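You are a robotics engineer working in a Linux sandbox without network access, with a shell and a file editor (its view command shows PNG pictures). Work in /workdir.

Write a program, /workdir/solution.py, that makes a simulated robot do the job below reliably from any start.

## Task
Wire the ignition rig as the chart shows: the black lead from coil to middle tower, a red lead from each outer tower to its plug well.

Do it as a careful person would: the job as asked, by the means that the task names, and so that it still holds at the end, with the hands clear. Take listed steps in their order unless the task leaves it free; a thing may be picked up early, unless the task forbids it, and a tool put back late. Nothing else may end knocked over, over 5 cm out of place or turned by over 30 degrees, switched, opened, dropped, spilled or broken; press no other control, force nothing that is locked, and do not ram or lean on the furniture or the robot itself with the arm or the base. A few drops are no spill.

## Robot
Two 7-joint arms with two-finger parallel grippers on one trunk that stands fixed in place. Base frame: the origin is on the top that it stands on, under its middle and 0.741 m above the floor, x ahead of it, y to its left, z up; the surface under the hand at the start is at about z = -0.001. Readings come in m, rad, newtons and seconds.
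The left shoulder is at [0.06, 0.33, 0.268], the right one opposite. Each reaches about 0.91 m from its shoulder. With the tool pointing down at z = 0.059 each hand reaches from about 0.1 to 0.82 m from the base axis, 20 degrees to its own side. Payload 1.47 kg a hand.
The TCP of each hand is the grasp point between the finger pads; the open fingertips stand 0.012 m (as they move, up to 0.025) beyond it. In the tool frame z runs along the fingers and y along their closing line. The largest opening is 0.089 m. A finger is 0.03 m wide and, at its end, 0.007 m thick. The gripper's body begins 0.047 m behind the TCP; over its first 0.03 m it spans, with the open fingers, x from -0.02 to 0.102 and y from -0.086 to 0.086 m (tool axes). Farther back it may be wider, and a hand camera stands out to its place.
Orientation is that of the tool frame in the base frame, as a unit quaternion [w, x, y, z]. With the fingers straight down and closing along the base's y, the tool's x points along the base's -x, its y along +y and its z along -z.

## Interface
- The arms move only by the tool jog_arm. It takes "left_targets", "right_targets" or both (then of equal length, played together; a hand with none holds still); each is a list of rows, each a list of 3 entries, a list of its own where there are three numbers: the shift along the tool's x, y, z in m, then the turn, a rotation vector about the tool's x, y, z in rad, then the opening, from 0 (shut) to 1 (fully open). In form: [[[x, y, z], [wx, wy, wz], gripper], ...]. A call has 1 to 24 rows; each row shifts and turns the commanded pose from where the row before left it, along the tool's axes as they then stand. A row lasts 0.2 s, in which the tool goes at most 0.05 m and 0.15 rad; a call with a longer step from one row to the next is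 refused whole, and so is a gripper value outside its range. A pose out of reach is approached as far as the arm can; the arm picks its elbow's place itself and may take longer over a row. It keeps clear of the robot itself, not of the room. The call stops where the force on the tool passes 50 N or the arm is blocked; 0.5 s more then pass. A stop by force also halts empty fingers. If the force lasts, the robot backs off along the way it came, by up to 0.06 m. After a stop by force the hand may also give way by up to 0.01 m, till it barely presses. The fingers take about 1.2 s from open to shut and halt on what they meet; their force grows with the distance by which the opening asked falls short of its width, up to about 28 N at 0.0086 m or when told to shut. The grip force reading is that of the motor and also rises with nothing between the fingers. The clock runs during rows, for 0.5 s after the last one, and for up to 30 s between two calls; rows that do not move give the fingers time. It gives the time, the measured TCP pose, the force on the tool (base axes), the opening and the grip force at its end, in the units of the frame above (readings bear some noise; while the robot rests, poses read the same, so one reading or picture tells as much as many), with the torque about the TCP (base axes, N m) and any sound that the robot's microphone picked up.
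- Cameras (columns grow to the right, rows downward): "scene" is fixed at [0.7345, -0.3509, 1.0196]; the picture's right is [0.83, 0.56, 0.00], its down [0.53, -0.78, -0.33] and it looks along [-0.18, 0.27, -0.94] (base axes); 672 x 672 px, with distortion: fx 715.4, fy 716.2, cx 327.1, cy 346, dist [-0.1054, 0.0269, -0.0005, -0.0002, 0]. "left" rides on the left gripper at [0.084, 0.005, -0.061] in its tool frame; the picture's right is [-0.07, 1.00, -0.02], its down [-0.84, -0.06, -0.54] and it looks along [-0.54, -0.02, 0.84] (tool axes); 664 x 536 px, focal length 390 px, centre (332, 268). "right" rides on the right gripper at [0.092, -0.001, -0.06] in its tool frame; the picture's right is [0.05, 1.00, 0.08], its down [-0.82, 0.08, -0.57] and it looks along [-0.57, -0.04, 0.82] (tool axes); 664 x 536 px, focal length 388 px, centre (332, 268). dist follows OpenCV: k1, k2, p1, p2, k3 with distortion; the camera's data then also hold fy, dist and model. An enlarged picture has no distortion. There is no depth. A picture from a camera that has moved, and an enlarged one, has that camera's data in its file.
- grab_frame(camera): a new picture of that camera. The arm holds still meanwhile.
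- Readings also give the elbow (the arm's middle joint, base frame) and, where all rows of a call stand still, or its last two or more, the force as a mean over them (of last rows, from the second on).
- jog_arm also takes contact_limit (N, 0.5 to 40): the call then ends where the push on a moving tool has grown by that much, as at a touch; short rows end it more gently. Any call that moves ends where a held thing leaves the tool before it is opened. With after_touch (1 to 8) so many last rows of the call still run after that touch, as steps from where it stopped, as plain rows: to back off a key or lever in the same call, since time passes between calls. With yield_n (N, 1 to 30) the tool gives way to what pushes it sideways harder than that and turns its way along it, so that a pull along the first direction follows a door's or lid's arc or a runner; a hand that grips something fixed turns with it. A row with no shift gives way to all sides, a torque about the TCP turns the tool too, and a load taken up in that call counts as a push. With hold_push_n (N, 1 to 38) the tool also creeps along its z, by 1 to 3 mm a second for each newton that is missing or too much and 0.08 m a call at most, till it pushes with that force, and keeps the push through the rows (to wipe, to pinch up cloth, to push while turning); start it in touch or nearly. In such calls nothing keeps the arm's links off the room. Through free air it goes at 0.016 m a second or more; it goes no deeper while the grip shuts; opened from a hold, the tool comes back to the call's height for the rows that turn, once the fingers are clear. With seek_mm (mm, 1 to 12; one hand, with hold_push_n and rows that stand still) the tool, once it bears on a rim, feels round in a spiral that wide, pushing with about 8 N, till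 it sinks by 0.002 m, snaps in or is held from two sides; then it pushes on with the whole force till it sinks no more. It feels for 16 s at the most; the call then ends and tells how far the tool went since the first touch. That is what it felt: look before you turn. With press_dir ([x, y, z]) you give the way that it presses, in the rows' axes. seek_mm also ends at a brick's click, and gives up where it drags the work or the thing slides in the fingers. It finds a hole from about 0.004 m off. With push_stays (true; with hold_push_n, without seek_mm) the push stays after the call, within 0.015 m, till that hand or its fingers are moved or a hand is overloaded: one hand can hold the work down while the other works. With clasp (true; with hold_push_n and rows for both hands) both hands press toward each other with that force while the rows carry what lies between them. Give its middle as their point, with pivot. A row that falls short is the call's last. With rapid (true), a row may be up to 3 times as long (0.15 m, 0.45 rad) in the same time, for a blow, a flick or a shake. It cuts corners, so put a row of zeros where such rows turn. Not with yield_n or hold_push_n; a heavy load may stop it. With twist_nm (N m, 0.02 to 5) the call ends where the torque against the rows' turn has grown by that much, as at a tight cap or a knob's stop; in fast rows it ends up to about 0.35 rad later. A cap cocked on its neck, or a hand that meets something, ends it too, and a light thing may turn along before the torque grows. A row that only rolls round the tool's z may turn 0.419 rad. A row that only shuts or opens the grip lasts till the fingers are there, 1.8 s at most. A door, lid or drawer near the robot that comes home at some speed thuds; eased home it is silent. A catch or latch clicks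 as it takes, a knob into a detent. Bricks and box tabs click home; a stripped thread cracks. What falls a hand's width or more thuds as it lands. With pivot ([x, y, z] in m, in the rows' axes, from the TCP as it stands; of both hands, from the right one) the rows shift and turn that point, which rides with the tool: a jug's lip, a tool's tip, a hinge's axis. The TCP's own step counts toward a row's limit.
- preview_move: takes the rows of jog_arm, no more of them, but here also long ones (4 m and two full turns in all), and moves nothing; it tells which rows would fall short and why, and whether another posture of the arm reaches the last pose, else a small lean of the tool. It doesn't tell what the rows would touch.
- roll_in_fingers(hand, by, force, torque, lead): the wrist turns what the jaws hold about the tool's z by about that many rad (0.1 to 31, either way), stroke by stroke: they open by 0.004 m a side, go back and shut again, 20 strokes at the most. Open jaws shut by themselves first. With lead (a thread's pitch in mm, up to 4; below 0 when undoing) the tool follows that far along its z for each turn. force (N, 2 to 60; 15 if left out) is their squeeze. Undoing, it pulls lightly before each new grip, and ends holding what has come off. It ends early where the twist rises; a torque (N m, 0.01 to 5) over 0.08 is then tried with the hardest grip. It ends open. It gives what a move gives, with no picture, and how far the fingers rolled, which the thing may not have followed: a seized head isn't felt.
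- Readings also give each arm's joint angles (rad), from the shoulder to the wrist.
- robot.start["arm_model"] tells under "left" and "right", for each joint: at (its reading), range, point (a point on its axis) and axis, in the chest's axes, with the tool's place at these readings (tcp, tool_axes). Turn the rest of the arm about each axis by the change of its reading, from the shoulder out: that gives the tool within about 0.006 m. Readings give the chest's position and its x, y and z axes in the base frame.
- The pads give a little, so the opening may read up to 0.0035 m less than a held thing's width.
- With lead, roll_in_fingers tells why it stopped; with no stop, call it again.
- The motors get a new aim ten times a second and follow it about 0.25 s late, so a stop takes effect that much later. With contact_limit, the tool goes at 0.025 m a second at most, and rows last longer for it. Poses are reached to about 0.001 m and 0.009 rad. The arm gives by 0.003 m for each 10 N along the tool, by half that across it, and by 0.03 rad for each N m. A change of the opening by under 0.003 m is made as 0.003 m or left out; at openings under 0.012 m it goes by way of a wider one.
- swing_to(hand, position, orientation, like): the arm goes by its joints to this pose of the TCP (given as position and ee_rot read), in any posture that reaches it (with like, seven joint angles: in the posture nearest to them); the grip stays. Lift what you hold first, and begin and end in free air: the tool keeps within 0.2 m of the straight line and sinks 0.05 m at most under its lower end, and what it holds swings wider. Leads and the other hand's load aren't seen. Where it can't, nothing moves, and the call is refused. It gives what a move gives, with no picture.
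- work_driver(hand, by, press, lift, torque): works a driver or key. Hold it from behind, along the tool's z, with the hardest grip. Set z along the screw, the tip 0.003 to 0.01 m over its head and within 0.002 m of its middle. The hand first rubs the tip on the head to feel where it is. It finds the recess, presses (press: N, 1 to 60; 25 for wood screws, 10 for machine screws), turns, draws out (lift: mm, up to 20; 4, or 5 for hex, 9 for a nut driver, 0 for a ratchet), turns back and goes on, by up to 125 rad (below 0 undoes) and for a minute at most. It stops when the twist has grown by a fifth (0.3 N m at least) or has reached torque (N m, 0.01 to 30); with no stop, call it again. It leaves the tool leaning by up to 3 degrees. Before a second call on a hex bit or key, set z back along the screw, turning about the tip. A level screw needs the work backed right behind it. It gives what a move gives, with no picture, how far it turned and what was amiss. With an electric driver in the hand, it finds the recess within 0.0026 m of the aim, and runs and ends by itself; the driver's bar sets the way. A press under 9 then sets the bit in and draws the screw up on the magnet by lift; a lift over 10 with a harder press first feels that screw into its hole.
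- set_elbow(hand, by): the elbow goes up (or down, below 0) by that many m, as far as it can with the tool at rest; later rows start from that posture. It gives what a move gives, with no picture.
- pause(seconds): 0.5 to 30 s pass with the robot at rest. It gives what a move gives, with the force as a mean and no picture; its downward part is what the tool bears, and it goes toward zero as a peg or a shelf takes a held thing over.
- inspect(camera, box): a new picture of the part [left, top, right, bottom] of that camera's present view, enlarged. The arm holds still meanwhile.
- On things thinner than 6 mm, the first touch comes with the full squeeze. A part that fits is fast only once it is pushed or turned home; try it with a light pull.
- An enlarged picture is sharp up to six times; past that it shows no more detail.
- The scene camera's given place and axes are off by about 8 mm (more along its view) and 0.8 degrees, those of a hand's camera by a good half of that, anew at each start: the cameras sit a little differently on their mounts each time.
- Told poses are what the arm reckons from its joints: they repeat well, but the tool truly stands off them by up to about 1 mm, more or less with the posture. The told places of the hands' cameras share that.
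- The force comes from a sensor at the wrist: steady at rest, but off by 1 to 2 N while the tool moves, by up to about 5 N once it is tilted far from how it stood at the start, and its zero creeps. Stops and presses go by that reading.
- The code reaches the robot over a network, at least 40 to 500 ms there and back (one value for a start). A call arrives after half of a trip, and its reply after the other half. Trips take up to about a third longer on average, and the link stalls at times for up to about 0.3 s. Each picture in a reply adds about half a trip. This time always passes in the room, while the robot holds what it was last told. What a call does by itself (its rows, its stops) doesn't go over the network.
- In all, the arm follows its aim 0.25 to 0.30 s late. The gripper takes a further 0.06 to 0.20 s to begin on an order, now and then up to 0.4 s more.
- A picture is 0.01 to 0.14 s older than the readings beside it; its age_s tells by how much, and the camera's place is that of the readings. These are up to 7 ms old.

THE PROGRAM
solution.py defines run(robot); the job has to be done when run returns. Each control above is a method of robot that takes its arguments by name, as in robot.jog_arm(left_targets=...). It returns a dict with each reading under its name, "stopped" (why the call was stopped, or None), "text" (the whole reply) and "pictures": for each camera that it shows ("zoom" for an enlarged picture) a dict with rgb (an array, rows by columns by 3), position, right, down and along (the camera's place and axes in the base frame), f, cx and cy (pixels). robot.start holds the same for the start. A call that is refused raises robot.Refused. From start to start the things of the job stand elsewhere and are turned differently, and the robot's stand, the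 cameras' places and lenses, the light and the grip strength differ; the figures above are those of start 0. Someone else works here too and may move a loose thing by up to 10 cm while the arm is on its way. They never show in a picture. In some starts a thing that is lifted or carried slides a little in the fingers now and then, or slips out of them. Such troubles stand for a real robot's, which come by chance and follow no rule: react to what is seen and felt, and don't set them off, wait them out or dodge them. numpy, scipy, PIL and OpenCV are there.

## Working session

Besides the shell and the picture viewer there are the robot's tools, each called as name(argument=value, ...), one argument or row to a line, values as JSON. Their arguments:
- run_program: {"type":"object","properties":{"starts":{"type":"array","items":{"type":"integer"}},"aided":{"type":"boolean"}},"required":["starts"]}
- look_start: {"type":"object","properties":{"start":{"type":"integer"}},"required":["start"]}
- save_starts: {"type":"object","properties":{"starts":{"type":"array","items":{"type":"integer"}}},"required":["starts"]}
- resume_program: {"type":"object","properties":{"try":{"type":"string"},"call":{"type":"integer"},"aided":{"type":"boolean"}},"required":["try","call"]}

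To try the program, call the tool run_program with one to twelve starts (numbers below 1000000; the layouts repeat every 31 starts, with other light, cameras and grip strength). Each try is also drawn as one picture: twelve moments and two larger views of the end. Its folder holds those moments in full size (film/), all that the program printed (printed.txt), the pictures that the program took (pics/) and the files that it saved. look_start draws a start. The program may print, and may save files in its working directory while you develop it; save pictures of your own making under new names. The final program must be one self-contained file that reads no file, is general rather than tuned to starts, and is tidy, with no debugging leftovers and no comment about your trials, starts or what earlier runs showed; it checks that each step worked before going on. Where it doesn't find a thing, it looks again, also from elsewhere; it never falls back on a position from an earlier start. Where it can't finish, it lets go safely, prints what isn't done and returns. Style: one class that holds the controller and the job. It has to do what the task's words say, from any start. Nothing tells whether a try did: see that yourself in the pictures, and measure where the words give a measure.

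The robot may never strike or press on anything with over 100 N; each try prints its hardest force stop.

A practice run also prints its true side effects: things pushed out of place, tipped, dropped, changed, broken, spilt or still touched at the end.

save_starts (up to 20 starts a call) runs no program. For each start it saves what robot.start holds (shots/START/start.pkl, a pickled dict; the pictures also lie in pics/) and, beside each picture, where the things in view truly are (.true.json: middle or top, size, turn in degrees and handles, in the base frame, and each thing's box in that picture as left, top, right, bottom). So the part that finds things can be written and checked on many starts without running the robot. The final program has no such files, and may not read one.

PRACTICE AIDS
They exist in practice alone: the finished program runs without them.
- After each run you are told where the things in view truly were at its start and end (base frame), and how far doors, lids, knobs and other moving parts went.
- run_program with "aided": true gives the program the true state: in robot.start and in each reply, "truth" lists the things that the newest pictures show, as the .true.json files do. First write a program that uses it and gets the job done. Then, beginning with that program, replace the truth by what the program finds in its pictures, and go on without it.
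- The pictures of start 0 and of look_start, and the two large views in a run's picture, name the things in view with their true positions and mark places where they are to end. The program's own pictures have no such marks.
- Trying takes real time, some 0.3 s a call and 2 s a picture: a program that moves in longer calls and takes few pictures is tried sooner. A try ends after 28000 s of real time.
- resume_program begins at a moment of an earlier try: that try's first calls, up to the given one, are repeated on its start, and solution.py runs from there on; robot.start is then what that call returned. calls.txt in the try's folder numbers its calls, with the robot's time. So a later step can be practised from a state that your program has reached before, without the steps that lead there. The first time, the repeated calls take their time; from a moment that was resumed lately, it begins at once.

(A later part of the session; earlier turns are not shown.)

```bash
cd /workdir && cat src/30_rig.py src/35_chart.py src/40_boots.py
```

```text
    # ---------------------------------------------------------------- finding the rig

    def spot_rig(self, views):
        """Place the rig roughly, where a red disc lies on a blue plate in the views laid flat."""
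        cell = 0.005
        x, y = np.meshgrid(np.arange(0, 1.1, cell), np.arange(-0.8, 0.8, cell))
        plate_plane, cap_plane = (np.dstack([x, y, np.full_like(x, z)]) for z in (0.012, 0.075))
        blue = red = 0
        for view in views:
            r, g, b = cv2.split(np.log(cv2.GaussianBlur(np.float32(view.rgb), (0, 0), 1.2) + 8))
            blue += self.sample(np.clip((b - r - 0.05) / 0.5, 0, 1), self.project(view, plate_plane)[0])
            red += self.sample(np.clip((r - g - abs(g - b) - 0.1) / 0.4, 0, 1),
                               self.project(view, cap_plane)[0])

        def contrast(image, inside, outside):
            kernel = np.float32(inside / inside.sum() - outside / outside.sum())
            return np.maximum(cv2.filter2D(image, -1, kernel, borderType=cv2.BORDER_CONSTANT), 0)

        around = np.dstack(np.meshgrid(*[np.arange(-70, 71) * cell] * 2, [0.0]))
        from_cap, cap_x = length(around), SOCKETS["middle"][0]
        cap = contrast(red, from_cap < 0.044, (from_cap > 0.055) & (from_cap < 0.075))
        best = -1.0
        for yaw in np.radians(np.arange(0, 360, 2)):
            along, across, _ = np.moveaxis(around @ turn(yaw * UP) + [cap_x, 0, 0], -1, 0)
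            plate, cover = (np.maximum(abs(along - a) - half_x, abs(across) - half_y)
                            for a, half_x, half_y, _ in RIG_BOXES)
            score = cap * contrast(blue, (plate < 0) & (cover > 0) & (from_cap > 0.047),
                                   (plate > 0) & (plate < 0.03))
            if score.max() > best:
                best, self.rig_axes = score.max(), turn(yaw * UP)
                middle = np.array([x.flat[score.argmax()], y.flat[score.argmax()], 0.0])
                self.rig_origin = middle - cap_x * self.rig_axes[:, 0]

    def find_holes(self, view, wells):
        """Pixels of what looks like a plug well's dark hole, or like a tower's bright rim."""
        cell, half = 0.0004, 18
        x, y = np.meshgrid(np.arange(-0.26, 0.26, cell), np.arange(-0.09, 0.09, cell))
        plane = self.from_rig(np.dstack([x, y, np.full_like(x, SOCKETS["1" if wells else "A"][2])]))
        pixels = np.float32(self.project(view, plane)[0])
        flat = cv2.GaussianBlur(self.sample(np.float32(view.rgb[..., 1]), pixels), (0, 0), 0.8)
        radius = np.hypot(*np.mgrid[-half:half + 1, -half:half + 1]) * cell
        pattern = (radius > 0.0037) & (wells | (radius < 0.0047))
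        match = cv2.matchTemplate(flat, cv2.GaussianBlur(np.float32(pattern), (0, 0), 1.3),
                                  cv2.TM_CCOEFF_NORMED)
        match = np.pad(match, half)
        holes = []
        for row, col in np.argwhere((match > 0.5) & (match == cv2.dilate(match, np.ones((25, 25))))):
            weight = np.maximum(match[row - 2:row + 3, col - 2:col + 3] - 0.85 * match[row, col], 0)
            holes.append(np.tensordot(weight, pixels[row - 2:row + 3, col - 2:col + 3]) / weight.sum())
        holes = np.reshape(holes, (-1, 2))
        return holes[self.in_picture(view, holes, 12)]

    def match_sockets(self, view):
        """Name the holes in a view by fitting the rig's whole pattern to them."""
        steps = np.arange(-0.04, 0.041, 0.004)
        trials = np.array([*itertools.product(steps, steps, steps[4:-4:2], np.arange(-0.1, 0.101, 0.02))])
        points = np.array([*SOCKETS.values()]) @ turn(trials[:, 3:] * UP) + trials[:, None, :3]
        pixels, depth = self.project(view, self.from_rig(points))
        holes = {wells: self.find_holes(view, wells) for wells in (False, True)}
        gaps = np.stack([self.cloud_distance(holes[name.isdigit()], pixels[:, k], 100.0)
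                         for k, name in enumerate(SOCKETS)], 1) * depth / view.focal[0]
        best = (np.minimum(gaps, 0.006) ** 2).sum(1).argmin()
        return {name: min(holes[name.isdigit()], key=lambda hole: length(hole - pixels[best, k]))
                for k, name in enumerate(SOCKETS) if gaps[best, k] < 0.0045}

    def calibrate(self):
        """Fit the rig's place and the hand camera's seat to the sockets, seen from five sides."""
        self.mount_error.pop(self.hand, None)
        sightings = []

        def residuals(x):
            return np.concatenate([x[4:] * np.repeat([100, 60], 3)] + [
                self.project(self.corrected(view, x[4:]), x[:3] + turn(x[3] * UP) @ SOCKETS[name])[0]
                - pixel for view, name, pixel in sightings])

        for eye in [(0, 0, 0.30), (0.14, 0, 0.22), (0, 0.15, 0.21), (-0.15, 0, 0.21), (0, -0.15, 0.21)]:
            target = self.from_rig((0.02, 0.0, 0.08))
            view = self.look(target, target + eye)
            found = self.match_sockets(view) if view else {}
            if len(found) >= 6:
                sightings += [(view, name, pixel) for name, pixel in found.items()]
                guess = np.r_[self.rig_origin, bearing(self.rig_axes[:, 0]), np.zeros(6)]
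                fit = least_squares(residuals, guess, loss="soft_l1", x_scale=0.01)
                self.rig_origin, self.rig_axes = fit.x[:3], turn(fit.x[3] * UP)
                if self.hand not in self.grey:
                    self.take_grey(view)
        if len(sightings) < 24 or np.median(np.abs(fit.fun)) > 1.0:
            return False
        self.mount_error[self.hand] = fit.x[4:]
        return True

    def find_rig(self):
        """Find the rig and take the arm on its side for the work; the other one is parked."""
        views = [self.as_view(picture) for picture in self.robot.start["pictures"].values()]
        for reach in (0.45, 0.6, 0.3):
            self.spot_rig(views)
            self.hand, worker = HANDS if self.rig_origin[1] < 0 else HANDS[::-1]
            self.park()
            self.hand = worker
            self.set_grip(OPEN)
            if (self.wiring or self.read_chart()) and self.calibrate():
                return
            self.park()
            views = []
            for self.hand, side in zip(HANDS, (0.25, -0.25)):
                views.append(self.look(np.array([reach + 0.1, side, 0.0]), np.array([reach, side, 0.5])))
                self.park()
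            views.append(self.as_view(self.call("grab_frame", camera="scene")["pictures"]["scene"]))
            views = [view for view in views if view]
        raise RuntimeError("the rig was not found" if self.wiring else "the chart could not be read")

    def follow_rig(self):
        """Take the rig's frame along if the survey shows the edges of its plate elsewhere."""
        _, half_x, half_y, top = RIG_BOXES[0]
        outward = np.repeat(level(np.arange(4) * np.pi / 2), 40, axis=0)
        along = np.cross(UP, outward) * np.tile(np.linspace(-0.9, 0.9, 40), 4)[:, None]
        rim = (outward + along) * [half_x, half_y, 0]
        known = np.r_[self.rig_origin, bearing(self.rig_axes[:, 0])]
        self.spot_rig(self.views)
        best = [known, np.r_[self.rig_origin[:2], known[2], bearing(self.rig_axes[:, 0])]] * 200
        for gap in (0.008, 0.004, 0.002, 0.001, 0.001):
            trials = self.random.normal(best, gap * np.array([0.5, 0.5, 0, 2.5]), (400, 4))
            contrast = np.zeros(len(trials))
            for view, way in itertools.product(self.views, (-1, 1)):
                is_far = ((self.to_rig(view.origin) - rim) * outward).sum(1, keepdims=True) < 0
                points = (rim + top * is_far * UP + way * gap * outward) @ turn(-trials[:, 3:] * UP)
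                pixels = self.project(view, points + trials[:, None, :3])[0]
                contrast += way * self.sample(view.smooth, pixels)[..., 0].sum(1)
            best = trials[contrast.argmax()]
        if length((best - known)[:2]) + 0.2 * abs(wrapped(best[3] - known[3])) < 0.006:
            best = known
        self.rig_origin, self.rig_axes = best[:3], turn(best[3] * UP)

    # ---------------------------------------------------------------- the chart

    @staticmethod
    def on_chart(marks, middle, yaw):
        """Where marks on the sheet are, for one or many places of its disc and turns of its stand."""
        return marks @ SHEET_AXES @ turn(np.multiply.outer(-yaw, UP)) + middle[..., None, :]

    def spot_chart(self, view):
        """The place and turn at which the chart's print fits a view, or None; arms keep clear of it."""
        green = cv2.GaussianBlur(np.log(np.float32(view.rgb[..., 1]) + 20), (0, 0), 1.5)
        ink = cv2.morphologyEx(green, cv2.MORPH_BLACKHAT, np.ones((121, 121)))
        ink = np.dstack([ink, self.past_fingers(view)])
        low, high = [0, 0, 0.13, -4], [*green.shape[::-1], 0.16, 4]  # the disc's pixel and height; yaw
        trials = self.random.uniform(low, high, (80000, 4))
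        for spread, kept in [(8, 400), (5, 100), (3, 30), (2, 10), (1, 8), (0.6, 6), (0.3, 6), (0, 1)]:
            marks = self.random.uniform(*SHEET, (150 + 2000000 // len(trials), 2))
            wanted = sum(dark * (length(excess(abs(marks - (u, v)), (half_u, half_v))) <= radius)
                         for u, v, half_u, half_v, radius, dark in CHART_PRINT)
            rays = self.rays(view, trials[:, :2])
            middles = view.origin + rays * (trials[:, 2:3] - view.origin[2]) / np.minimum(rays[:, 2:], -0.2)
            match = []
            for batch in np.array_split(np.arange(len(trials)), 20):
                points = self.on_chart(marks, middles[batch], trials[batch, 3])
                seen, clear = np.moveaxis(self.sample(ink, self.project(view, points)[0]), -1, 0)
                seen -= np.average(seen, 1, clear + 1e-6)[:, None]
                match += [*unit(seen * clear) @ unit(wanted - wanted.mean())]
            trials = np.repeat(trials[np.argsort(match)[-kept:]], 30, axis=0)
            trials = self.random.normal(trials, spread * np.array([1, 1, 0.002, 0.015])).clip(low, high)
        if max(match) < 0.56:
            return None
        stand = middles[np.argmax(match)], trials[0, 3]
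        sheet = self.on_chart(np.array([*itertools.product(*np.linspace(*SHEET, 14).T)]), *stand)
        self.chart = np.linspace(sheet, sheet * [1, 1, 0], 6).reshape(-1, 3)
        return stand

    def match_figures(self, view, stand):
        """How like each figure in the chart's red line is to each well's number in its drawing."""
        def patch(mark, cell):
            points = self.on_chart(mark + cell * np.mgrid[-36:37, -34:35].T, *stand)
            return self.sample(np.float32(view.rgb[..., 1]), self.project(view, points)[0])

        def cropped(image):
            ink = cv2.GaussianBlur(excess(0.7 * np.median(image), image), (0, 0), 10)
            col, row = cv2.minMaxLoc(ink[17:-17, 12:-12])[3]
            return image[row:row + 35, col:col + 25]

        numbers = [cropped(patch(mark, 0.00062)) for mark in WELL_NUMBERS]
        return np.array([[cv2.matchTemplate(patch(mark, 0.0005), number, cv2.TM_CCOEFF_NORMED).max()
                          for number in numbers] for mark in RED_FIGURES])

    def read_chart(self):
        """Find the chart, and read from close by which well belongs to each outer tower."""
        around = self.from_rig((0.0, 0.38, 0.1))
        for yaw in np.radians([0, -90, 90, -20, 20, 180, -45, 45, 0]) + bearing(self.rig_axes[:, 0]):
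            ahead = level(yaw + np.pi / 2)
            view = self.look(around + 0.15 * ahead, around - 0.3 * ahead + 0.4 * UP, level(yaw))
            stand = view and self.spot_chart(view)
            if stand:
                middle = self.on_chart(np.array(WELL_NUMBERS + RED_FIGURES), *stand)[2:].mean(0)
                view = self.look(middle, middle + 0.32 * (UP - level(stand[1] + np.pi / 2)), level(stand[1]))
                stand = view and self.spot_chart(view)
            if stand:
                match = self.match_figures(view, stand)
                if len(set(match.argmax(1))) == 4 and match.max(1).min() > 0.6:
                    wells = dict(zip("ABCD", map(str, match.argmax(1) + 1)))
                    # The far side comes first. Loops then hem A in, so its lead begins at the well.
                    self.wiring = [("black", "coil", "middle"), ("red", "D", wells["D"]), ("red", wells["A"], "A"),
                                   ("red", "B", wells["B"]), ("red", "C", wells["C"])]
                    return True
        return False

    # ---------------------------------------------------------------- finding boots

    def take_grey(self, view):
        board = self.from_rig([*itertools.product(np.linspace(-0.3, 0.3, 60), (-0.072, 0.08, 0.11), [0])])
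        pixels = self.project(view, board)[0]
        self.grey[self.hand] = np.median(self.sample(view.rgb, pixels[self.in_picture(view, pixels)]), 0)

    def add_tints(self, view):
        """Give a fresh view its maps of how red, black and brassy it is, and where it can see."""
        view.smooth = cv2.GaussianBlur(np.float32(view.rgb * (160 / self.grey[self.hand])), (0, 0), 0.7)
        r, g, b = cv2.split(np.log(view.smooth + 10))
        red = r - g - 0.6 * excess(g, b)
        black = np.log(190) - np.max([r, g, b], axis=0) - 2 * excess(abs(r - b), 0.12)
        brass = g - b - excess(r - g, 0.5)
        view.tints = np.float32(np.dstack([red, black, brass, self.past_fingers(view)])).clip(0)
        return view

    def open_views(self, views, point):
        """The views that show a point, with neither the rig nor a finger in the way."""
        steps = np.arange(0.016, 0.16, 0.008)[:, None]
        return [view for view in views if self.sample(view.tints, self.project(view, point)[0])[3] > 0.99
                and self.rig_distance(point + steps * unit(view.origin - point)).min() > 0]

    @staticmethod
    def outline(view, face, axis):
        """Points on a boot's outline as seen in a view, their outward directions and weights."""
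        toward = unit(view.origin - face)
        side = unit(np.cross(axis, toward))
        facing = np.sum(axis * toward, axis=-1, keepdims=True)
        frame = np.stack([axis, side, -np.sign(facing) * np.cross(side, axis)], axis=-2)
        broadside = np.sqrt(excess(1, facing ** 2))
        covered = ON_PIN & (OUTLINE[:, 0] * broadside < -facing * BARREL_RADIUS)
        covered |= AT_PIN_FOOT & (OUTLINE[:, 2] * facing > 0)
        weight = ~covered * np.clip(2.5 * broadside - 0.7, 0.05, 1)
        return face[..., None, :] + OUTLINE[:, :3] @ frame, OUTLINE[:, 3:5] @ frame[..., :2, :], weight

    def likeness(self, views, colour, faces, axes, gap):
        """How well boots in these poses stand out in the views: their bodies, and their pins."""
        sums = weights = 0
        for view in views:
            points, outward, weight = self.outline(view, faces, axes)
            inner, outer = (self.sample(view.tints, self.project(view, points + way * gap * outward)[0])
                            for way in (-1, 1))
            step = inner - outer
            step = np.where(ON_PIN, step[..., 2] / 0.35, step[..., COLOURS.index(colour)] / 0.5)
            weight = weight * (inner[..., 3] * outer[..., 3] > 0.99)
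            sums += weight * np.tanh(step)
            weights += weight
        return np.array([sums[:, part].sum(1) / (weights[:, part].sum(1) + 3) for part in (~ON_PIN, ON_PIN)])

    def match_boot(self, views, colour, faces, axes, gaps=(0.003, 0.0025, 0.002, 0.0015, 0.0015)):
        """The best of these poses, bettered by drawing new ones round the best few."""
        for gap in gaps:
            body, pin = self.likeness(views, colour, faces, axes, gap)
            best = np.argsort(-2 * body - pin)[:12]
            boot = Record(colour=colour, face=faces[best[0]], axis=axes[best[0]],
                          body=body[best[0]], pin=pin[best[0]], tied=None, crook=np.inf, urgency=0)
            elite = np.hstack([faces, axes])[best]
            drawn = elite[0] + self.random.normal(0, 0.3, (200, len(best))) @ (elite - elite.mean(0))
            drawn[0] = elite[0]
            faces, axes = drawn[:, :3], unit(drawn[:, 3:])
        return boot

    def find_edges(self, view, colour, face, axis, reach):
        """For each point of the outline the nearest strong edge, and a weighted normal to it."""
        points, outward, weight = self.outline(view, face, axis)
        pixels, depth = self.project(view, points)
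        normals = unit(self.project(view, points + 0.001 * outward)[0] - pixels)
        span = max(reach * view.focal[0] / depth.mean(), 2.0)
        offsets = np.linspace(-1, 1, 41)
        lines = pixels[:, None] + span * offsets[:, None] * normals[:, None]
        inner, outer = (lines + way * max(0.8, span / 8) * normals[:, None] for way in (-1, 1))
        step = self.sample(view.tints, inner) - self.sample(view.tints, outer)
        step = np.where(ON_PIN[:, None], step[..., 2], step[..., COLOURS.index(colour)])
        strength = length(self.sample(view.smooth, inner) - self.sample(view.smooth, outer))
        strength *= (1 - 0.4 * offsets ** 2) * np.clip(0.4 + 20 * step, 0.2, 1)
        peak = excess(strength, 0.7 * strength.max(1, keepdims=True)) + 1e-9
        peak *= abs(offsets - offsets[strength.argmax(1), None]) < 0.4
        edges = (peak[..., None] * lines).sum(1) / peak.sum(1, keepdims=True)
        clear = self.sample(view.tints, lines)[..., 3].min(1) > 0.99
        weight = weight * clear * np.tanh(strength.max(1) / 12) * np.where(AT_PIN_TIP, 0.2, 0.5)
        return edges, normals / (0.2 * span), weight

    @staticmethod
    def posed(boot, change):
        return boot.face + change[..., :3], unit(boot.axis + change[..., 3:])

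    def refine_boot(self, views, boot, freedom, guess=0.0, reaches=(0.002, 0.001, 0.0005, 0.0003)):
        """Fit the outline to the edges. Each row of freedom is a likely shift and tilt of the boot."""
        def residuals(x):
            parts = [x]
            for view, (edges, normals, weight) in zip(views, found):
                pixels = self.project(view, self.outline(view, *self.posed(boot, x @ freedom))[0])[0]
                off = ((pixels - edges) * normals).sum(1)
                parts.append(weight * off / np.sqrt(1 + off ** 2 / 4))
            return np.concatenate(parts)

        x = guess + np.zeros(len(freedom))
        face, axis = self.posed(boot, x @ freedom)
        for reach in reaches:
            found = [self.find_edges(view, boot.colour, face, axis, reach) for view in views]
            x = least_squares(residuals, x, method="lm", ftol=1e-4).x
            face, axis = self.posed(boot, x @ freedom)
        body, pin = self.likeness(views, boot.colour, face[None], axis[None], 0.0015)[:, 0]
        return Record(**{**vars(boot), "face": face, "axis": axis, "body": body, "pin": pin})

    def thick_spots(self, views, colour):
        """Places off the rig where the views agree on something of a barrel's colour and girth."""
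        cells = np.mgrid[-0.48:0.48:0.004, -0.28:0.40:0.004, 0.0005:0.19:0.004].reshape(3, -1).T
        cells, girths = self.from_rig(cells), np.array([3, 4, 5, 6, 8, 10, 13])
        votes = seen = 0
        for view in views:
            tint = view.tints[..., COLOURS.index(colour)]
            cores = np.array([cv2.dilate(cv2.erode(tint, disc(girth)), disc(girth // 3))
                              - cv2.morphologyEx(tint, cv2.MORPH_OPEN, disc(3 * girth)) for girth in girths])
            pixels, depth = self.project(view, cells)
            clear = self.sample(view.tints[..., 3], pixels) > 0.99
            col, row = (pixels * clear[:, None]).round().astype(int).T
            scale = np.searchsorted(girths[1:], 0.0058 * view.focal[0] / depth)
            votes += clear * np.clip(cores[scale, row, col] / 0.5, 0, 1)
            seen += clear
        score = votes / np.maximum(seen + 0.5, 2.5)
        cells, score = cells[score > 0.4], score[score > 0.4]
        score *= self.rig_distance(cells) > 0.005
        spots = []
        while len(spots) < 30 and score.any():
            spots.append(cells[score.argmax()])
            score *= length(cells - spots[-1]) > 0.016
        return spots

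    def find_boots(self, views, colour):
        """The boots of a colour that are in no socket, the plainest first."""
        axes = np.repeat(all_round(250), 4, axis=0)
        ahead = np.tile([0.006, 0.012, 0.018, 0.024], 250)[:, None]
        found, boots = [], []
        for spot in self.thick_spots(views, colour):
            open_views = self.open_views(views, spot)
            if len(open_views) > 1:
                faces = spot + ahead * axes + self.random.normal(0, 0.001, axes.shape)
                boot = self.match_boot(open_views, colour, faces, axes)
                if boot.body > 0.35:
                    found.append(self.refine_boot(open_views, boot, ANY_WAY))
        for boot in sorted(found, key=lambda boot: -2 * boot.body - boot.pin):
            middle = self.middle(boot)
            to_others = np.reshape([self.middle(other) - middle for other in boots], (-1, 3))
            seen_alone = sum((length(np.cross(unit(view.origin - middle), to_others)) > 0.012).all()
                             for view in self.open_views(views, middle))
            if boot.body > 0.3 and seen_alone > 1 and self.rig_distance(middle) > 0.004:
                boots.append(boot)
        return boots

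    @staticmethod
    def is_plain(boot):
        return boot.pin > 0.15 and 2 * boot.body + boot.pin > 1.5

    @staticmethod
    def middle(boot):
        return boot.face - BARREL_LENGTH / 2 * boot.axis

    def gauge(self, grip, colour):
        """Measure how the boot sits between the fingers."""
        place, axes = self.pose()
        held = axes @ grip.axes
        meant = Record(colour=colour, face=place + axes @ grip.face, axis=held[:, 2])
        view = self.add_tints(self.picture(meant.face - 0.008 * meant.axis, 0.075))
        view.tints[..., 3] = 1
        freedom = np.hstack([IN_FINGERS[:, :3] @ held.T, IN_FINGERS[:, 3:] @ held.T])
        guess = np.zeros(len(freedom))
        for gap, spread in ((0.0015, 1.0), (0.0006, 0.4), (0.0003, 0.2)):
            drawn = self.random.normal(guess, spread, (1500, len(guess)))
            likeness = self.likeness([view], colour, *self.posed(meant, drawn @ freedom), gap)
            guess = drawn[(70 * likeness.sum(0) - length(drawn) ** 2).argmax()]
        boot = self.refine_boot([view], meant, freedom, guess, (0.0007, 0.0004, 0.0003))
        tilted = turn(turn_between(meant.axis, boot.axis)) @ held
        return Record(face=axes.T @ (boot.face - place), axes=axes.T @ tilted, body=boot.body, pin=boot.pin)
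```

```bash
cd /workdir && cat src/50_leads.py src/60_plan.py
```

```text
    # ---------------------------------------------------------------- telling the leads apart

    def survey(self, eyes, target=None):
        """Add views from these places in the rig's frame: of a point there, or of the whole board."""
        for x, y, z in self.random.normal(eyes, 0.008):
            aim = (0.3 * x, 0.05 + 0.2 * y, 0.08) if target is None else target
            view = self.look(self.from_rig(aim), self.from_rig((x, y, z)), self.rig_axes[:, 0])
            if view:
                self.views.append(self.add_tints(view))

    def look_round(self, boot):
        target = self.to_rig(boot.face)
        sides = bearing(boot.axis @ self.rig_axes) + np.arange(4) * np.pi / 2
        self.survey(target + 0.22 * (level(sides) + UP), target)

    def shows(self, boot):
        return any(self.likeness([view], boot.colour, boot.face[None], boot.axis[None], 0.002)[0, 0] > 0.22
                   for view in self.views)

    def take_stock(self):
        """Look the board over afresh: the rig may have moved, and a boot may have come out."""
        self.views = []
        self.survey(SURVEYS[0])
        if len(self.views) < 3:
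            self.survey(SURVEYS[1])
        if len(self.views) < 3:
            raise RuntimeError("the hand's camera could not be brought over the board")
        self.follow_rig()
        for name in list(self.plugged):
            if not self.shows(self.seated(name)):
                self.look_round(self.seated(name))
            if not self.shows(self.seated(name)):
                del self.plugged[name]
                self.arches.pop(name, None)

    def seek_ends(self, colour, tied):
        """Look for the boots that may be plugged next, from more places if there is doubt."""
        for eyes in ([], SURVEYS[1]):
            self.survey(eyes)
            ends, sure = self.free_ends(self.find_boots(self.views, colour), colour, tied)
            if ends and not self.is_plain(ends[0]):
                self.look_round(ends[0])
                ends, sure = self.free_ends(self.find_boots(self.views, colour), colour, tied)
            if sure:
                break
        return ends

    def seated(self, name):
        return Record(colour=self.plugged[name], face=self.socket(name), axis=-UP)

    @staticmethod
    def arch(first, second):
        """Points along the bow in which a cable stands between two boots."""
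        t = np.linspace(0, 1, 36)[:, None]
        handle = np.linspace(0.02, 0.4, 40)[:, None, None]
        a, b = (boot.face - BOOT_LENGTH * boot.axis for boot in (first, second))
        bows = (a + (b - a) * t ** 2 * (3 - 2 * t)
                - 3 * handle * t * (1 - t) * ((1 - t) * first.axis + t * second.axis))
        return bows[abs(length(np.diff(bows, axis=1)).sum(1) - CABLE_LENGTH[first.colour]).argmin()]

    def trace(self, first, last):
        """Follow the cable from one boot to another through the views: how well it shows, and its path."""
        start, goal = (boot.face - BOOT_LENGTH * boot.axis for boot in (first, last))
        step, channel = CABLE_LENGTH[first.colour] / 52, COLOURS.index(first.colour)
        maps = [(cv2.GaussianBlur(view.tints[..., channel].clip(0.3, 0.8), (0, 0), 1.5) - 0.65)
                * view.tints[..., 3] for view in self.views]
        paths, ways, scores = start[None, None], -first.axis[None], np.zeros(1)
        for left in step * np.arange(52)[::-1]:
            parents = np.repeat(np.arange(len(paths)), 3000 // len(paths))
            bends = np.cross(self.random.normal(0, 0.17, (len(parents), 3)), ways[parents])
            ways = unit(ways[parents] + bends)
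            points = paths[parents, -1] + step * ways
            seen = [self.sample(image, self.project(view, points)[0]) for view, image in zip(self.views, maps)]
            scores = scores[parents] + 5 * np.mean(seen, axis=0) - 2 * length(bends) ** 2
            straight = min(0.3 * left, 0.03)
            short = excess(length(goal - points - straight * (last.axis + ways)), left - 2 * straight)
            order = np.argsort(250 * short - scores)
            cells = np.round(points[order] / 0.003) @ [1, 1e3, 1e6]
            kept = order[np.sort(np.unique(cells, return_index=True)[1])[:300]]
            paths, ways, scores = np.hstack([paths[parents[kept]], points[kept, None]]), ways[kept], scores[kept]
        return scores[0] - 250 * short[kept[0]], paths[0]

    @staticmethod
    def pair_up(boots, span):
        """Give each boot its likeliest other end, and note how crooked that lead would lie."""
        def crook(pair):
            a, b = pair
            line = a.face - b.face
            return abs(length(line) - span) / 0.1 + length(a.axis - unit(line)) + length(b.axis + unit(line))

        for boot in boots:
            boot.other_end, boot.crook = boot.face - span * unit(boot.axis * [1, 1, 0]), np.inf
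        for a, b in sorted(itertools.combinations(boots, 2), key=crook):
            if a.crook == b.crook == np.inf:
                a.other_end, b.other_end = b.face, a.face
                a.crook = b.crook = crook((a, b))

    def free_ends(self, boots, colour, tied):
        """The end of the lead in socket tied, or else the ends of the loose leads; and whether that is sure."""
        count = (2 if colour == "black" else 8) - list(self.plugged.values()).count(colour)
        plain = [boot for boot in boots if self.is_plain(boot)][:count]
        self.pair_up(plain or boots, CABLE_LENGTH[colour] + 2 * BOOT_LENGTH - 0.007)
        if not tied:
            self.loose = np.reshape([boot.face for boot in plain], (-1, 3))
            for boot in plain:  # a lead that lies astray is taken first, so that the rest can be told apart
                in_socket = min(length(boot.face - self.socket(name)) for name in SOCKETS) < PIN_LENGTH
                boot.urgency = 4 * (boot.crook > 0.9) + 12 * in_socket
            return plain or boots[:1], len(plain) == count
        best, ends = 30.0 if len(plain) == count else 55.0, []
        for boot in boots:
            score, path = self.trace(boot, self.seated(tied))
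            moved = self.cloud_distance(self.loose, boot.face[None], 0.01)[0]
            score += 8 * (2 * boot.body + boot.pin) + 20 * min(boot.crook, 1.5) + 1000 * moved
            if score > best:
                best, ends, self.arches[tied] = score, [boot], path
                boot.tied, boot.other_end = tied, self.socket(tied)
                boot.others = np.array([other.face - back * other.axis for other in plain if other is not boot
                                        for back in np.linspace(0, BARREL_LENGTH, 5)])
        return ends, any(self.is_plain(end) and (len(plain) == count or end.axis[2] < -0.3) for end in ends)

    def lies_flat(self, boot):
        return 0.003 < self.to_rig(self.middle(boot))[2] < BARREL_RADIUS + 0.003 and abs(boot.axis[2]) < 0.12

    def confirm(self, boot):
        """The boot as a close look shows it, with the leads that lie round it; None if it is gone.

        Only its depth along the line of sight is still taken from the survey."""
        def matched(views, around, freedom, **options):
            poses = self.posed(around, self.random.normal(size=(900, 6)) @ freedom)
            return self.match_boot(views, boot.colour, *poses, **options)

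        def as_deep_as(other):
            face, axis = self.posed(seen, np.r_[other.face - seen.face, other.axis - seen.axis] @ in_depth)
            return Record(**{**vars(boot), "face": face, "axis": axis})

        view = self.add_tints(self.picture(self.middle(boot), 0.11))
        seen = matched([view], boot, 0.6 * ANY_WAY)
        if 2 * seen.body + seen.pin < 1.0:
            return None
        sight = unit(seen.face - view.origin)
        in_depth = np.kron(np.eye(2), np.outer(sight, sight))
        views = [view] + self.open_views(self.views, self.middle(boot))
        near = matched(views, as_deep_as(boot), ANY_WAY @ in_depth, gaps=(0.002,))
        near, freedom = as_deep_as(self.refine_boot(views, near, ANY_WAY)), ANY_WAY - ANY_WAY @ in_depth
        if self.lies_flat(near):
            near.face += sight * (BARREL_RADIUS - self.to_rig(near.face)[2]) / sight[2]
            near.axis, freedom = unit(near.axis * [1, 1, 0]), ANY_WAY[[0, 1, 3, 4]]
        near = self.refine_boot([view], near, freedom)
        near.litter = self.litter(view, near)
        return near

    def litter(self, view, boot):
        """Points round a boot where the rig stands, or a view shows a red lead lying on the board."""
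        floor = self.middle(boot) + np.mgrid[-0.05:0.05:0.002, -0.05:0.05:0.002, 0:1].reshape(3, -1).T
        floor[:, 2] = self.rig_origin[2] + 1.5 * CABLE_RADIUS
        beside = abs((floor - view.origin) @ unit(np.cross(boot.axis, boot.face - view.origin))) > 0.011
        red = self.sample(view.tints, self.project(view, floor)[0])[:, 0] > 0.5
        return floor[beside & red | (self.rig_distance(floor) < 0)]

    # ---------------------------------------------------------------- planning

    @staticmethod
    def grip(lean, depth, ahead):
        """A held boot in the tool frame: its face, and its axes (toward the hand, across, pin)."""
        axes = turn(np.multiply.outer(np.pi / 2 - lean, [0, 1, 0]))
        toward, pin = axes[..., 0], axes[..., 2]
        beside_tower = excess(FINGER_WIDTH * np.sin(lean), depth + 0.007)
        ahead = np.maximum(ahead, 0.003 - beside_tower / np.tan(lean))
        face = (toward * (toward @ FINGER_CORNER + depth)[..., None]
                + pin * (pin @ abs(FINGER_CORNER) + ahead)[..., None])
        x, _, z = np.moveaxis(face - np.multiply.outer(np.linspace(0, BARREL_LENGTH), pin), -1, 0)
        between_pads = np.mean((abs(x) < abs(FINGER_CORNER[0])) & (z < FINGER_CORNER[2]), axis=0)
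        return Record(face=face, axes=axes, cost=6 * (1 - between_pads) ** 2 + 500 * excess(0.007, depth))

    @staticmethod
    def tool_pose(grip, face, axes):
        """The tool's pose that gives a held boot this face and these axes."""
        tool = axes @ np.swapaxes(grip.axes, -1, -2)
        return face - (tool @ grip.face[..., None])[..., 0], tool

    @staticmethod
    def upright(side):
        """The axes of a boot that is held pin down with the hand at this bearing from it."""
        return turn(np.multiply.outer(side, UP)) @ np.diag([1.0, -1.0, -1.0])

    def shoulder(self):
        return self.forward(self.reading("joint angles")[None])[2][0, 1]

    def pose_cost(self, place, axes, own=None):
        """The cost of a pose at a boot, with the way in along the fingers and the arm's reach."""
        x, y, z = np.einsum("...i,...ij->j...", self.shoulder() - place, axes)
        to_wrist = np.hypot(np.hypot(x, y) - 0.076, z + 0.247)
        return (self.hand_crowding(place, axes, own) + 40 * excess(abs(to_wrist - 0.41), 0.18)
                + self.hand_crowding(place - 0.5 * STAND_OFF * axes[..., 2], axes, own) / 2
                + self.hand_crowding(place - STAND_OFF * axes[..., 2], axes, own) / 2)

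    def side_cost(self, side):
        """Once a red lead stands, the hand keeps to the side of the rig on which the leads lie."""
        return 20.0 * ("red" in self.plugged.values()) * ((level(side) @ self.rig_axes)[..., 1] < 0.35)

    def brushing(self, boot, points, radii):
        """The cost of balls that come near a tied boot's cable, or near the boots that lie round it."""
        clouds = [(self.arches[boot.tied][5:], 120), (boot.others, 250)] if boot.tied else []
        return sum(weight * excess(0.015, self.cloud_distance(cloud, points, 0.09) - radii).max(-1)
                   for cloud, weight in clouds)

    def take_cost(self, boot, place, axes):
        return self.pose_cost(place, axes) + sum(
            self.brushing(boot, *self.hand_balls(place - back * axes[..., 2], axes))
            for back in np.linspace(0, STAND_OFF, 3))

    def crossing_cost(self, lead, faces):
        """A red boot may cross the rig only where it passes neither through nor round the black loop."""
        x, y, _ = np.moveaxis(self.to_rig(np.linspace(faces[:, :-1], faces[:, 1:], 4)), -1, 0)
        inside = np.minimum(excess(x, SOCKETS["A"][0]), excess(0.02, abs(y)))
        return 1500 * inside.max((0, 2)) * (lead.colour == "red")

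    def cable_cost(self, lead, end, faces, swing, side):
        """What carries do to a lead: a cost, and where its other end is at each step."""
        spans = CABLE_LENGTH[lead.colour] + 2 * BOOT_LENGTH - 0.12 * swing
        if lead.tied:
            gaps = faces - end[:, None]
            cost = (100 * excess(length(gaps), spans - 0.05) + 10 * excess(0.1, length(gaps[..., :2]))).sum(1)
            return cost, faces - gaps
        ends = []
        for face, span, swung in zip(faces.transpose(1, 0, 2), spans.T, swing.T):
            gap = (face - end) * [1, 1, 0]
            most = np.sqrt(np.maximum(span ** 2 - (face - end)[:, 2] ** 2, 0.1 ** 2))
            kept = np.clip(length(gap), np.minimum(0.17 + 0.45 * excess(0.7, swung), most), most)
            end = end + gap - unit(gap) * kept[:, None]
            ends.append(end)
        cost = 15 * excess(length(gap), 0.24) + 30 * excess(faces[..., 2].max(1), 0.17)
        # The short lead's end leaves the board, and may go round with the hand.
        for landing in [end, faces[:, -1] - 0.2 * level(side)][:2 if lead.colour == "black" else 1]:
            x, y, _ = self.to_rig(landing).T
            cost += (25 * excess(0.15, y) + 15 * excess(abs(x), 0.18)
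                     + 15 * excess(abs(length((landing - self.shoulder())[:, :2]) - 0.53), 0.13))
        return cost, np.stack(ends, 1)

    def drafts(self, choices, count):
        """Random plans, each a row of numbers, round the grips that suit both ends of the carry."""
        rolls = np.radians(np.r_[np.arange(-180, 180, 15), -6, 6])
        sides = np.radians(np.arange(0, 360, 15)) + bearing(self.rig_axes[:, 0])
        grips = self.grip(*GRIPS.T[..., None])
        put = {name: self.pose_cost(*self.tool_pose(grips, self.socket(name), self.upright(sides)), boot.tied)
               for boot, name in choices}
        costs = []
        for boot, name in choices:
            held = turn(turn_between(-UP, boot.axis)) @ self.upright(bearing(boot.axis) + rolls)
            take = self.take_cost(boot, *self.tool_pose(grips, boot.face, held)) + grips.cost
            costs.append(take[:, :, None] + put[name][:, None] + self.side_cost(sides) - boot.urgency)
        odds = np.exp((np.min(costs) - np.ravel(costs)) / 1.5)
        drafts = []
        for drawn in self.random.choice(len(odds), count, p=odds / odds.sum()):
            which, grip, roll, side = np.unravel_index(drawn, np.shape(costs))
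            boot, goal = choices[which][0], self.socket(choices[which][1])
            haul, rise = self.random.uniform([-0.14, 0.045], [0.0 if boot.tied else 0.16, 0.1])
            first = boot.face + haul * unit(boot.face - boot.other_end) + self.random.normal(0, 0.02, 3)
            ways = np.array([first, (first + goal) / 2 + self.random.normal(0, 0.06, 3)])
            ways[:, 2] = max(goal[2] + rise, boot.face[2] + 0.025)
            turned = np.sort(self.random.uniform(0, [1.5, 1.2], (2, 2)), axis=0)
            drafts.append([which, *GRIPS[grip], rolls[roll], sides[side], rise,
                           *np.hstack([ways, turned]).flat, *self.random.uniform(SEED_LOW, SEED_HIGH)])
        return np.array(drafts)

    def unfold(self, choices, drafts, refused):
        """The poses and postures that drafts stand for, and their costs."""
        drafts = np.clip(drafts, DRAFT[:, 0], DRAFT[:, 1])
        lead, (roll, side, rise) = choices[0][0], drafts[:, 4:7].T
        which = drafts[:, 0].astype(int)
        face, axis, end, goal = np.stack([(boot.face, boot.axis, boot.other_end, self.socket(name))
                                          for boot, name in choices], 1)[:, which]
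        keys = np.zeros((len(drafts), 7, 5))
        keys[:, :2, :3] = np.stack([face, face + 0.025 * UP], 1)
        keys[:, 2:4], keys[:, 4:, 3:] = drafts[:, 7:17].reshape(-1, 2, 5), 1
        keys[:, 4:, :3] = np.stack([goal + 0.04 * level(side) + np.outer(rise, UP), goal + HOVER * UP, goal], 1)
        faces, (swing, share) = ROUTE_STEPS @ keys[..., :3], (ROUTE_STEPS @ keys[..., 3:]).transpose(2, 0, 1)
        cost, ends = self.cable_cost(lead, end, faces, swing, side)
        cost -= np.array([boot.urgency for boot, _ in choices])[which]
        cable = np.unwrap(bearing(ends - faces))

        # The hand spins about the boot the way that never takes it across the boot's own cable.
        first = (bearing(axis) + roll - cable[:, 0]) % (2 * np.pi)
        swept = cable - cable[:, :1]
        spin = share * ((side - cable[:, -1]) % (2 * np.pi) - first + swept[:, -1])[:, None]
        cost += 5 * excess(abs(first[:, None] + spin - swept - np.pi).max(1), 1.6) ** 2
        cost += 0.08 * (spin - 2 * swept)[:, -1] ** 2
        held = (turn(spin[..., None] * UP) @ turn((1 - swing[..., None]) * turn_between(-UP, axis)[:, None])
                @ self.upright(bearing(axis) + roll)[:, None])
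        grip = self.grip(*drafts[:, 1:4].T[..., None])
        places, axes = self.tool_pose(grip, faces, held)
        body = faces[:, 3:-3, None] + held[:, 3:-3, None, :, 2] * np.linspace(0.008, -0.1, 7)[:, None]
        strides = length(np.diff([faces, places - 0.2 * axes[..., 2], places + 0.1 * axes[..., 0]], axis=2))
        cost += (grip.cost[:, 0] + self.side_cost(side) + (strides + 100 * excess(strides, 0.065)).sum((0, 2))
                 + self.take_cost(lead, places[:, 0], axes[:, 0]) + self.crossing_cost(lead, faces)
                 + self.pose_cost(places[:, -1] - 0.002 * UP, axes[:, -1], lead.tied)
                 + self.hand_crowding(places[:, 2:-3], axes[:, 2:-3], lead.tied, 0.015).max(1)
                 + self.hand_crowding(places[:, -3:-1], axes[:, -3:-1], lead.tied).max(1)
                 + self.crowding(body, BARREL_RADIUS, 0.015, lead.tied).max(1))

        ready, miss = self.solve(drafts[:, 17:], places[:, 0] - STAND_OFF * axes[:, 0, :, 2], axes[:, 0], 16)
        drafts[:, 17:] = ready
        postures, misses = self.track(ready, places, axes)
        flat = postures.reshape(-1, 7)
        toil = (self.strain(flat) + self.crowding(*self.arm_balls(flat), 0.04, lead.tied)).reshape(misses.shape)
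        cost += (toil.max(1) + toil[:, -1] + 6 * excess(abs(np.diff(postures, axis=1)).max((1, 2)), 0.45)
                 + 3 * self.brushing(lead, *self.arm_balls(postures[:, 0]))
                 + 300 * np.sqrt(excess(np.maximum(miss, misses.max(1)), 0.001)))
        for other in refused:
            cost += 10 * (abs(postures - other.postures).max((1, 2)) < 0.7)
        return Record(draft=drafts, cost=cost, places=places, axes=axes, ready=ready, postures=postures,
                      side=side, landing=ends[:, -1])

    def plan(self, choices, refused=()):
        """The best way to do one of the (boot, socket) choices, unlike those that the arm refused.

        The best of many random drafts are varied, and fewer of them kept from round to round."""
        plans = self.unfold(choices, self.drafts(choices, 1000), refused)
        drafts, costs = plans.draft, plans.cost
        for kept in (80, 80, 60, 40, 40, 24, 24, 12, 12, 12, 6, 6, 6, 3, 3, 3):
            drafts = drafts[np.argsort(costs)[:kept], None]
            shape = (kept, 240 // kept, len(DRAFT))
            change = DRAFT[:, 2] * self.random.normal(size=shape) * (self.random.random(shape) < 0.25)
            change[:, 0] = 0
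            plans = self.unfold(choices, (drafts + change).reshape(240, -1), refused)
            best = plans.cost.reshape(kept, -1).argmin(1) + shape[1] * np.arange(kept)
            drafts, costs = plans.draft[best], plans.cost[best]
        plan = Record(**{key: value[plans.cost.argmin()] for key, value in vars(plans).items()})
        plan.boot, plan.socket = choices[int(plan.draft[0])]
        plan.grip = self.grip(*plan.draft[1:4])
        return plan
```

```bash
cd /workdir && cat src/70_act.py
```

```text
    # ---------------------------------------------------------------- handling a boot

    def holds_boot(self):
        return 0.0135 < self.reading("grip_width") < 0.0195 and self.opening[self.hand] == SHUT

    def reach_for(self, choices):
        """Go to the start of a good plan that the arm agrees to follow; give that plan, or None."""
        plans, refused = [], []
        for bearable in (10, 12, 16, 22, 30):
            plans = sorted(plans + [self.plan(choices, refused)], key=lambda plan: plan.cost)
            if plans[0].cost < bearable:
                plan = plans.pop(0)
                if self.travel(plan.ready) and self.can_follow([*zip(plan.places, plan.axes)]):
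                    return plan
                refused.append(plan)
        return None

    def face_boot(self, choices):
        """Bring the hand before a boot that a close look bears out; give the plan and that boot."""
        for _ in range(3):
            plan = choices and self.reach_for(choices)
            if not plan:
                break
            boot = self.confirm(plan.boot)
            if boot and length(boot.face - plan.boot.face) < 0.005 and boot.axis @ plan.boot.axis > 0.98:
                return plan, boot
            self.let_go()
            choices = boot and [(boot, plan.socket)]
        return None, None

    def way_clear(self, boot, place, axes, margin):
        """The least shift along the closing line that keeps the fingers off what lies round a boot."""
        x, y, z = ((boot.litter + CABLE_RADIUS * UP - place) @ axes).T
        y = y[(abs(x) < FINGER_WIDTH / 2 + margin) & (z < FINGER_CORNER[2] + margin)]
        shift = min(np.linspace(-0.016, 0.016, 17),
                    key=lambda shift: excess(0.0185 + margin, abs(y - shift)).sum() + 0.3 * abs(shift))
        return shift * unit(axes[:, 1] * [1, 1, 0])

    def feel_along(self, points, axes):
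        """Go slowly through the points, stopping at a touch; tell whether the last one was reached."""
        self.follow([(point, axes) for point in np.repeat(points, 2, axis=0)], pace=0.005, contact_limit=6)
        return length(self.pose()[0] - points[-1]) < 0.0025

    def straddle(self, place, axes):
        """Bring the open fingers to a pose. If they land on something, a level run-up pushes it off."""
        between = unit(np.cross(axes[:, 1], UP))
        for run_up in (0, 0.04, -0.05, 0.08):
            start = place - run_up * np.sign(between @ axes[:, 2]) * between
            if not run_up or self.clearance(*self.hand_balls(start, axes))[0].min() > 0.001:
                self.follow([(point - 0.02 * axes[:, 2], axes) for point in (place, start)], pace=0.015)
                if self.feel_along([start, place], axes):
                    return True
                self.opening[self.hand] = OPEN
        return False

    def pick(self, plan, boot):
        """Grip the boot. One that lies too close to something is first pinched and drawn clear."""
        held = turn(turn_between(plan.boot.axis, boot.axis)) @ plan.axes[0] @ plan.grip.axes
        place, axes = self.tool_pose(plan.grip, boot.face, held)
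        too_low = excess(0.009, self.height(place + axes @ FINGER_CORNER))
        over = place + too_low * axes[:, 2] / min(axes[2, 2], -0.4)
        self.opening[self.hand] = NARROW if too_low else WIDE
        if not self.straddle(over, axes):
            return False
        for margin in (0.004, 0.008, 0.012):
            shift = self.way_clear(boot, place, axes, margin)
            if too_low and length(shift) > 0.001:
                self.set_grip(SHUT)
                self.feel_along([over + 1.4 * shift + 0.002 * UP, over + shift], axes)
                self.set_grip(NARROW)
            if not too_low or self.feel_along([place + shift], axes):
                self.set_grip(SHUT)
                return self.holds_boot()
            self.set_grip(WIDE)
            self.set_grip(OPEN)
        return False

    def carry(self, plan):
        poses = [*zip(plan.places, plan.axes)]
        return all(self.follow(part, pace=0.025) and self.holds_boot()
                   for part in (poses[1:6], poses[6:-1]))

    def press(self, grip, goal):
        """Push the held boot down step by step, giving way sideways, and take the load off again.

        Tell whether it clicked, and how high over the socket its face came to stand."""
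        (start, axes), rest = self.pose(), self.reading("contact_force")
        shift, aim = (ON_RIM - 0.0015 - (start + axes @ grip.face - goal)[2]) * UP, start
        for _ in range(24):
            reply = self.jog([(axes.T @ shift / 2, np.zeros(3))] * 2 + [STILL])
            aim = aim + shift
            place, load = self.pose()[0], self.reading("contact_force") - rest
            height = (place + axes @ grip.face - goal)[2]
            clicked = "snap" in str(reply.get("heard"))
            spare = (RIM_PUSH if height > ON_RIM else FULL_PUSH) - load[2]
            if clicked or reply["stopped"] or spare < 0 or height < -0.006:
                break
            shift = np.clip(np.r_[load[:2], -spare - 3] / STIFFNESS, [-0.002, -0.002, -0.004], 0.002)
        if not reply["stopped"]:
            self.jog([(axes.T @ (place - aim) / 3, np.zeros(3))] * 3 + [STILL])
        return clicked, height

    def plug(self, plan):
        """Set the pin in its socket, feeling round for the hole if need be, and press it home."""
        goal, upright = self.socket(plan.socket), self.upright(plan.side)
        misses = jams = 0
        while misses < len(PROBES) and jams < 3 and self.holds_boot():
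            grip = self.gauge(plan.grip, plan.boot.colour)
            radius, way = PROBES[misses]
            place, axes = self.tool_pose(grip, goal + radius * level(plan.side + way), upright)
            room = self.clearance(*self.hand_balls(place, axes))[0].min()
            if grip.body < 0.35 or grip.pin < 0.2 or room < -0.004:
                break
            self.follow([(place + rise * UP, axes) for rise in (HOVER - 0.003, PIN_LENGTH + 0.003)], 0.008)
            clicked, height = self.press(grip, goal)
            if clicked:
                return True
            place, axes = self.pose()
            self.follow([(place + (HOVER - height) * UP, axes)], pace=0.005)
            misses += height > ON_RIM
            jams += not ON_RIM < height < PIN_LENGTH + 0.003
        return False

    def put_back(self, plan):
        """Go back along the carry from wherever it ended, and lay the boot down if it is held."""
        reached = length(plan.places[:-1] - self.pose()[0]).argmin()
        poses = [*zip(plan.places, plan.axes)][reached:0:-1]
        if poses and self.opening[self.hand] == SHUT and self.reading("grip_width") > 0.003:
            self.follow(poses + [(plan.places[0] + 0.008 * UP, plan.axes[0])], pace=0.025)
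        self.let_go()

    def let_go(self, aside=0.0):
        """Open the fingers and draw the hand back along them, then aside from the rig's length."""
        self.set_grip(OPEN)
        place, axes = self.pose()
        back = 0.005 * UP - STAND_OFF * axes[:, 2]
        aside = aside * np.sign(self.to_rig(place + 3 * back)[1]) * self.rig_axes[:, 1]
        self.follow([(place + back, axes), (place + 1.7 * back + aside, axes)], pace=0.018)
```

```bash
cd /workdir && cat src/80_job.py
```

```text
    # ---------------------------------------------------------------- the job

    def plug_one_end(self, colour, *ends):
        """Make one attempt at the next end of a lead; tell whether it clicked."""
        tied = next((name for name in ends if name in self.plugged), None)
        names = [name for name in ends if name != tied][:2 if colour == "black" else 1]
        boots = self.seek_ends(colour, tied)
        plan, boot = self.face_boot([*itertools.product(boots, names)])
        if not plan:
            return False
        if not (self.pick(plan, boot) and self.carry(plan) and self.plug(plan)):
            self.put_back(plan)
            return False
        self.let_go(aside=0.06)
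        self.plugged[plan.socket] = colour
        other = self.seated(tied) if tied else Record(face=plan.landing, axis=-UP)
        self.arches[tied or plan.socket] = self.arch(self.seated(plan.socket), other)
        return True

    def open_leads(self):
        return [lead for lead in self.wiring if not set(lead[1:]) <= set(self.plugged)]

    def wire(self):
        self.find_rig()
        failures = 0
        for _ in range(40):
            self.take_stock()
            if not self.open_leads():
                return
            failures = 0 if self.plug_one_end(*self.open_leads()[0]) else failures + 1
            if failures == 7:
                break
        raise RuntimeError("too many attempts failed")

    def work(self):
        """Do the job, or as much of it as can be done, and end with the hands clear."""
        try:
            self.wire()
            print("Wired:", ", ".join(f"{first} to {second}" for _, first, second in self.wiring))
        except (RuntimeError, self.robot.Refused) as trouble:
            left = [f"the {colour} lead from {first} to {second}" for colour, first, second in self.open_leads()]
            print(f"Not done: {', '.join(left) or 'the wiring'} ({trouble}).")
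            if self.opening[self.hand] == SHUT:
                self.let_go()
        self.park()


def run(robot):
    IgnitionJob(robot).work()
```

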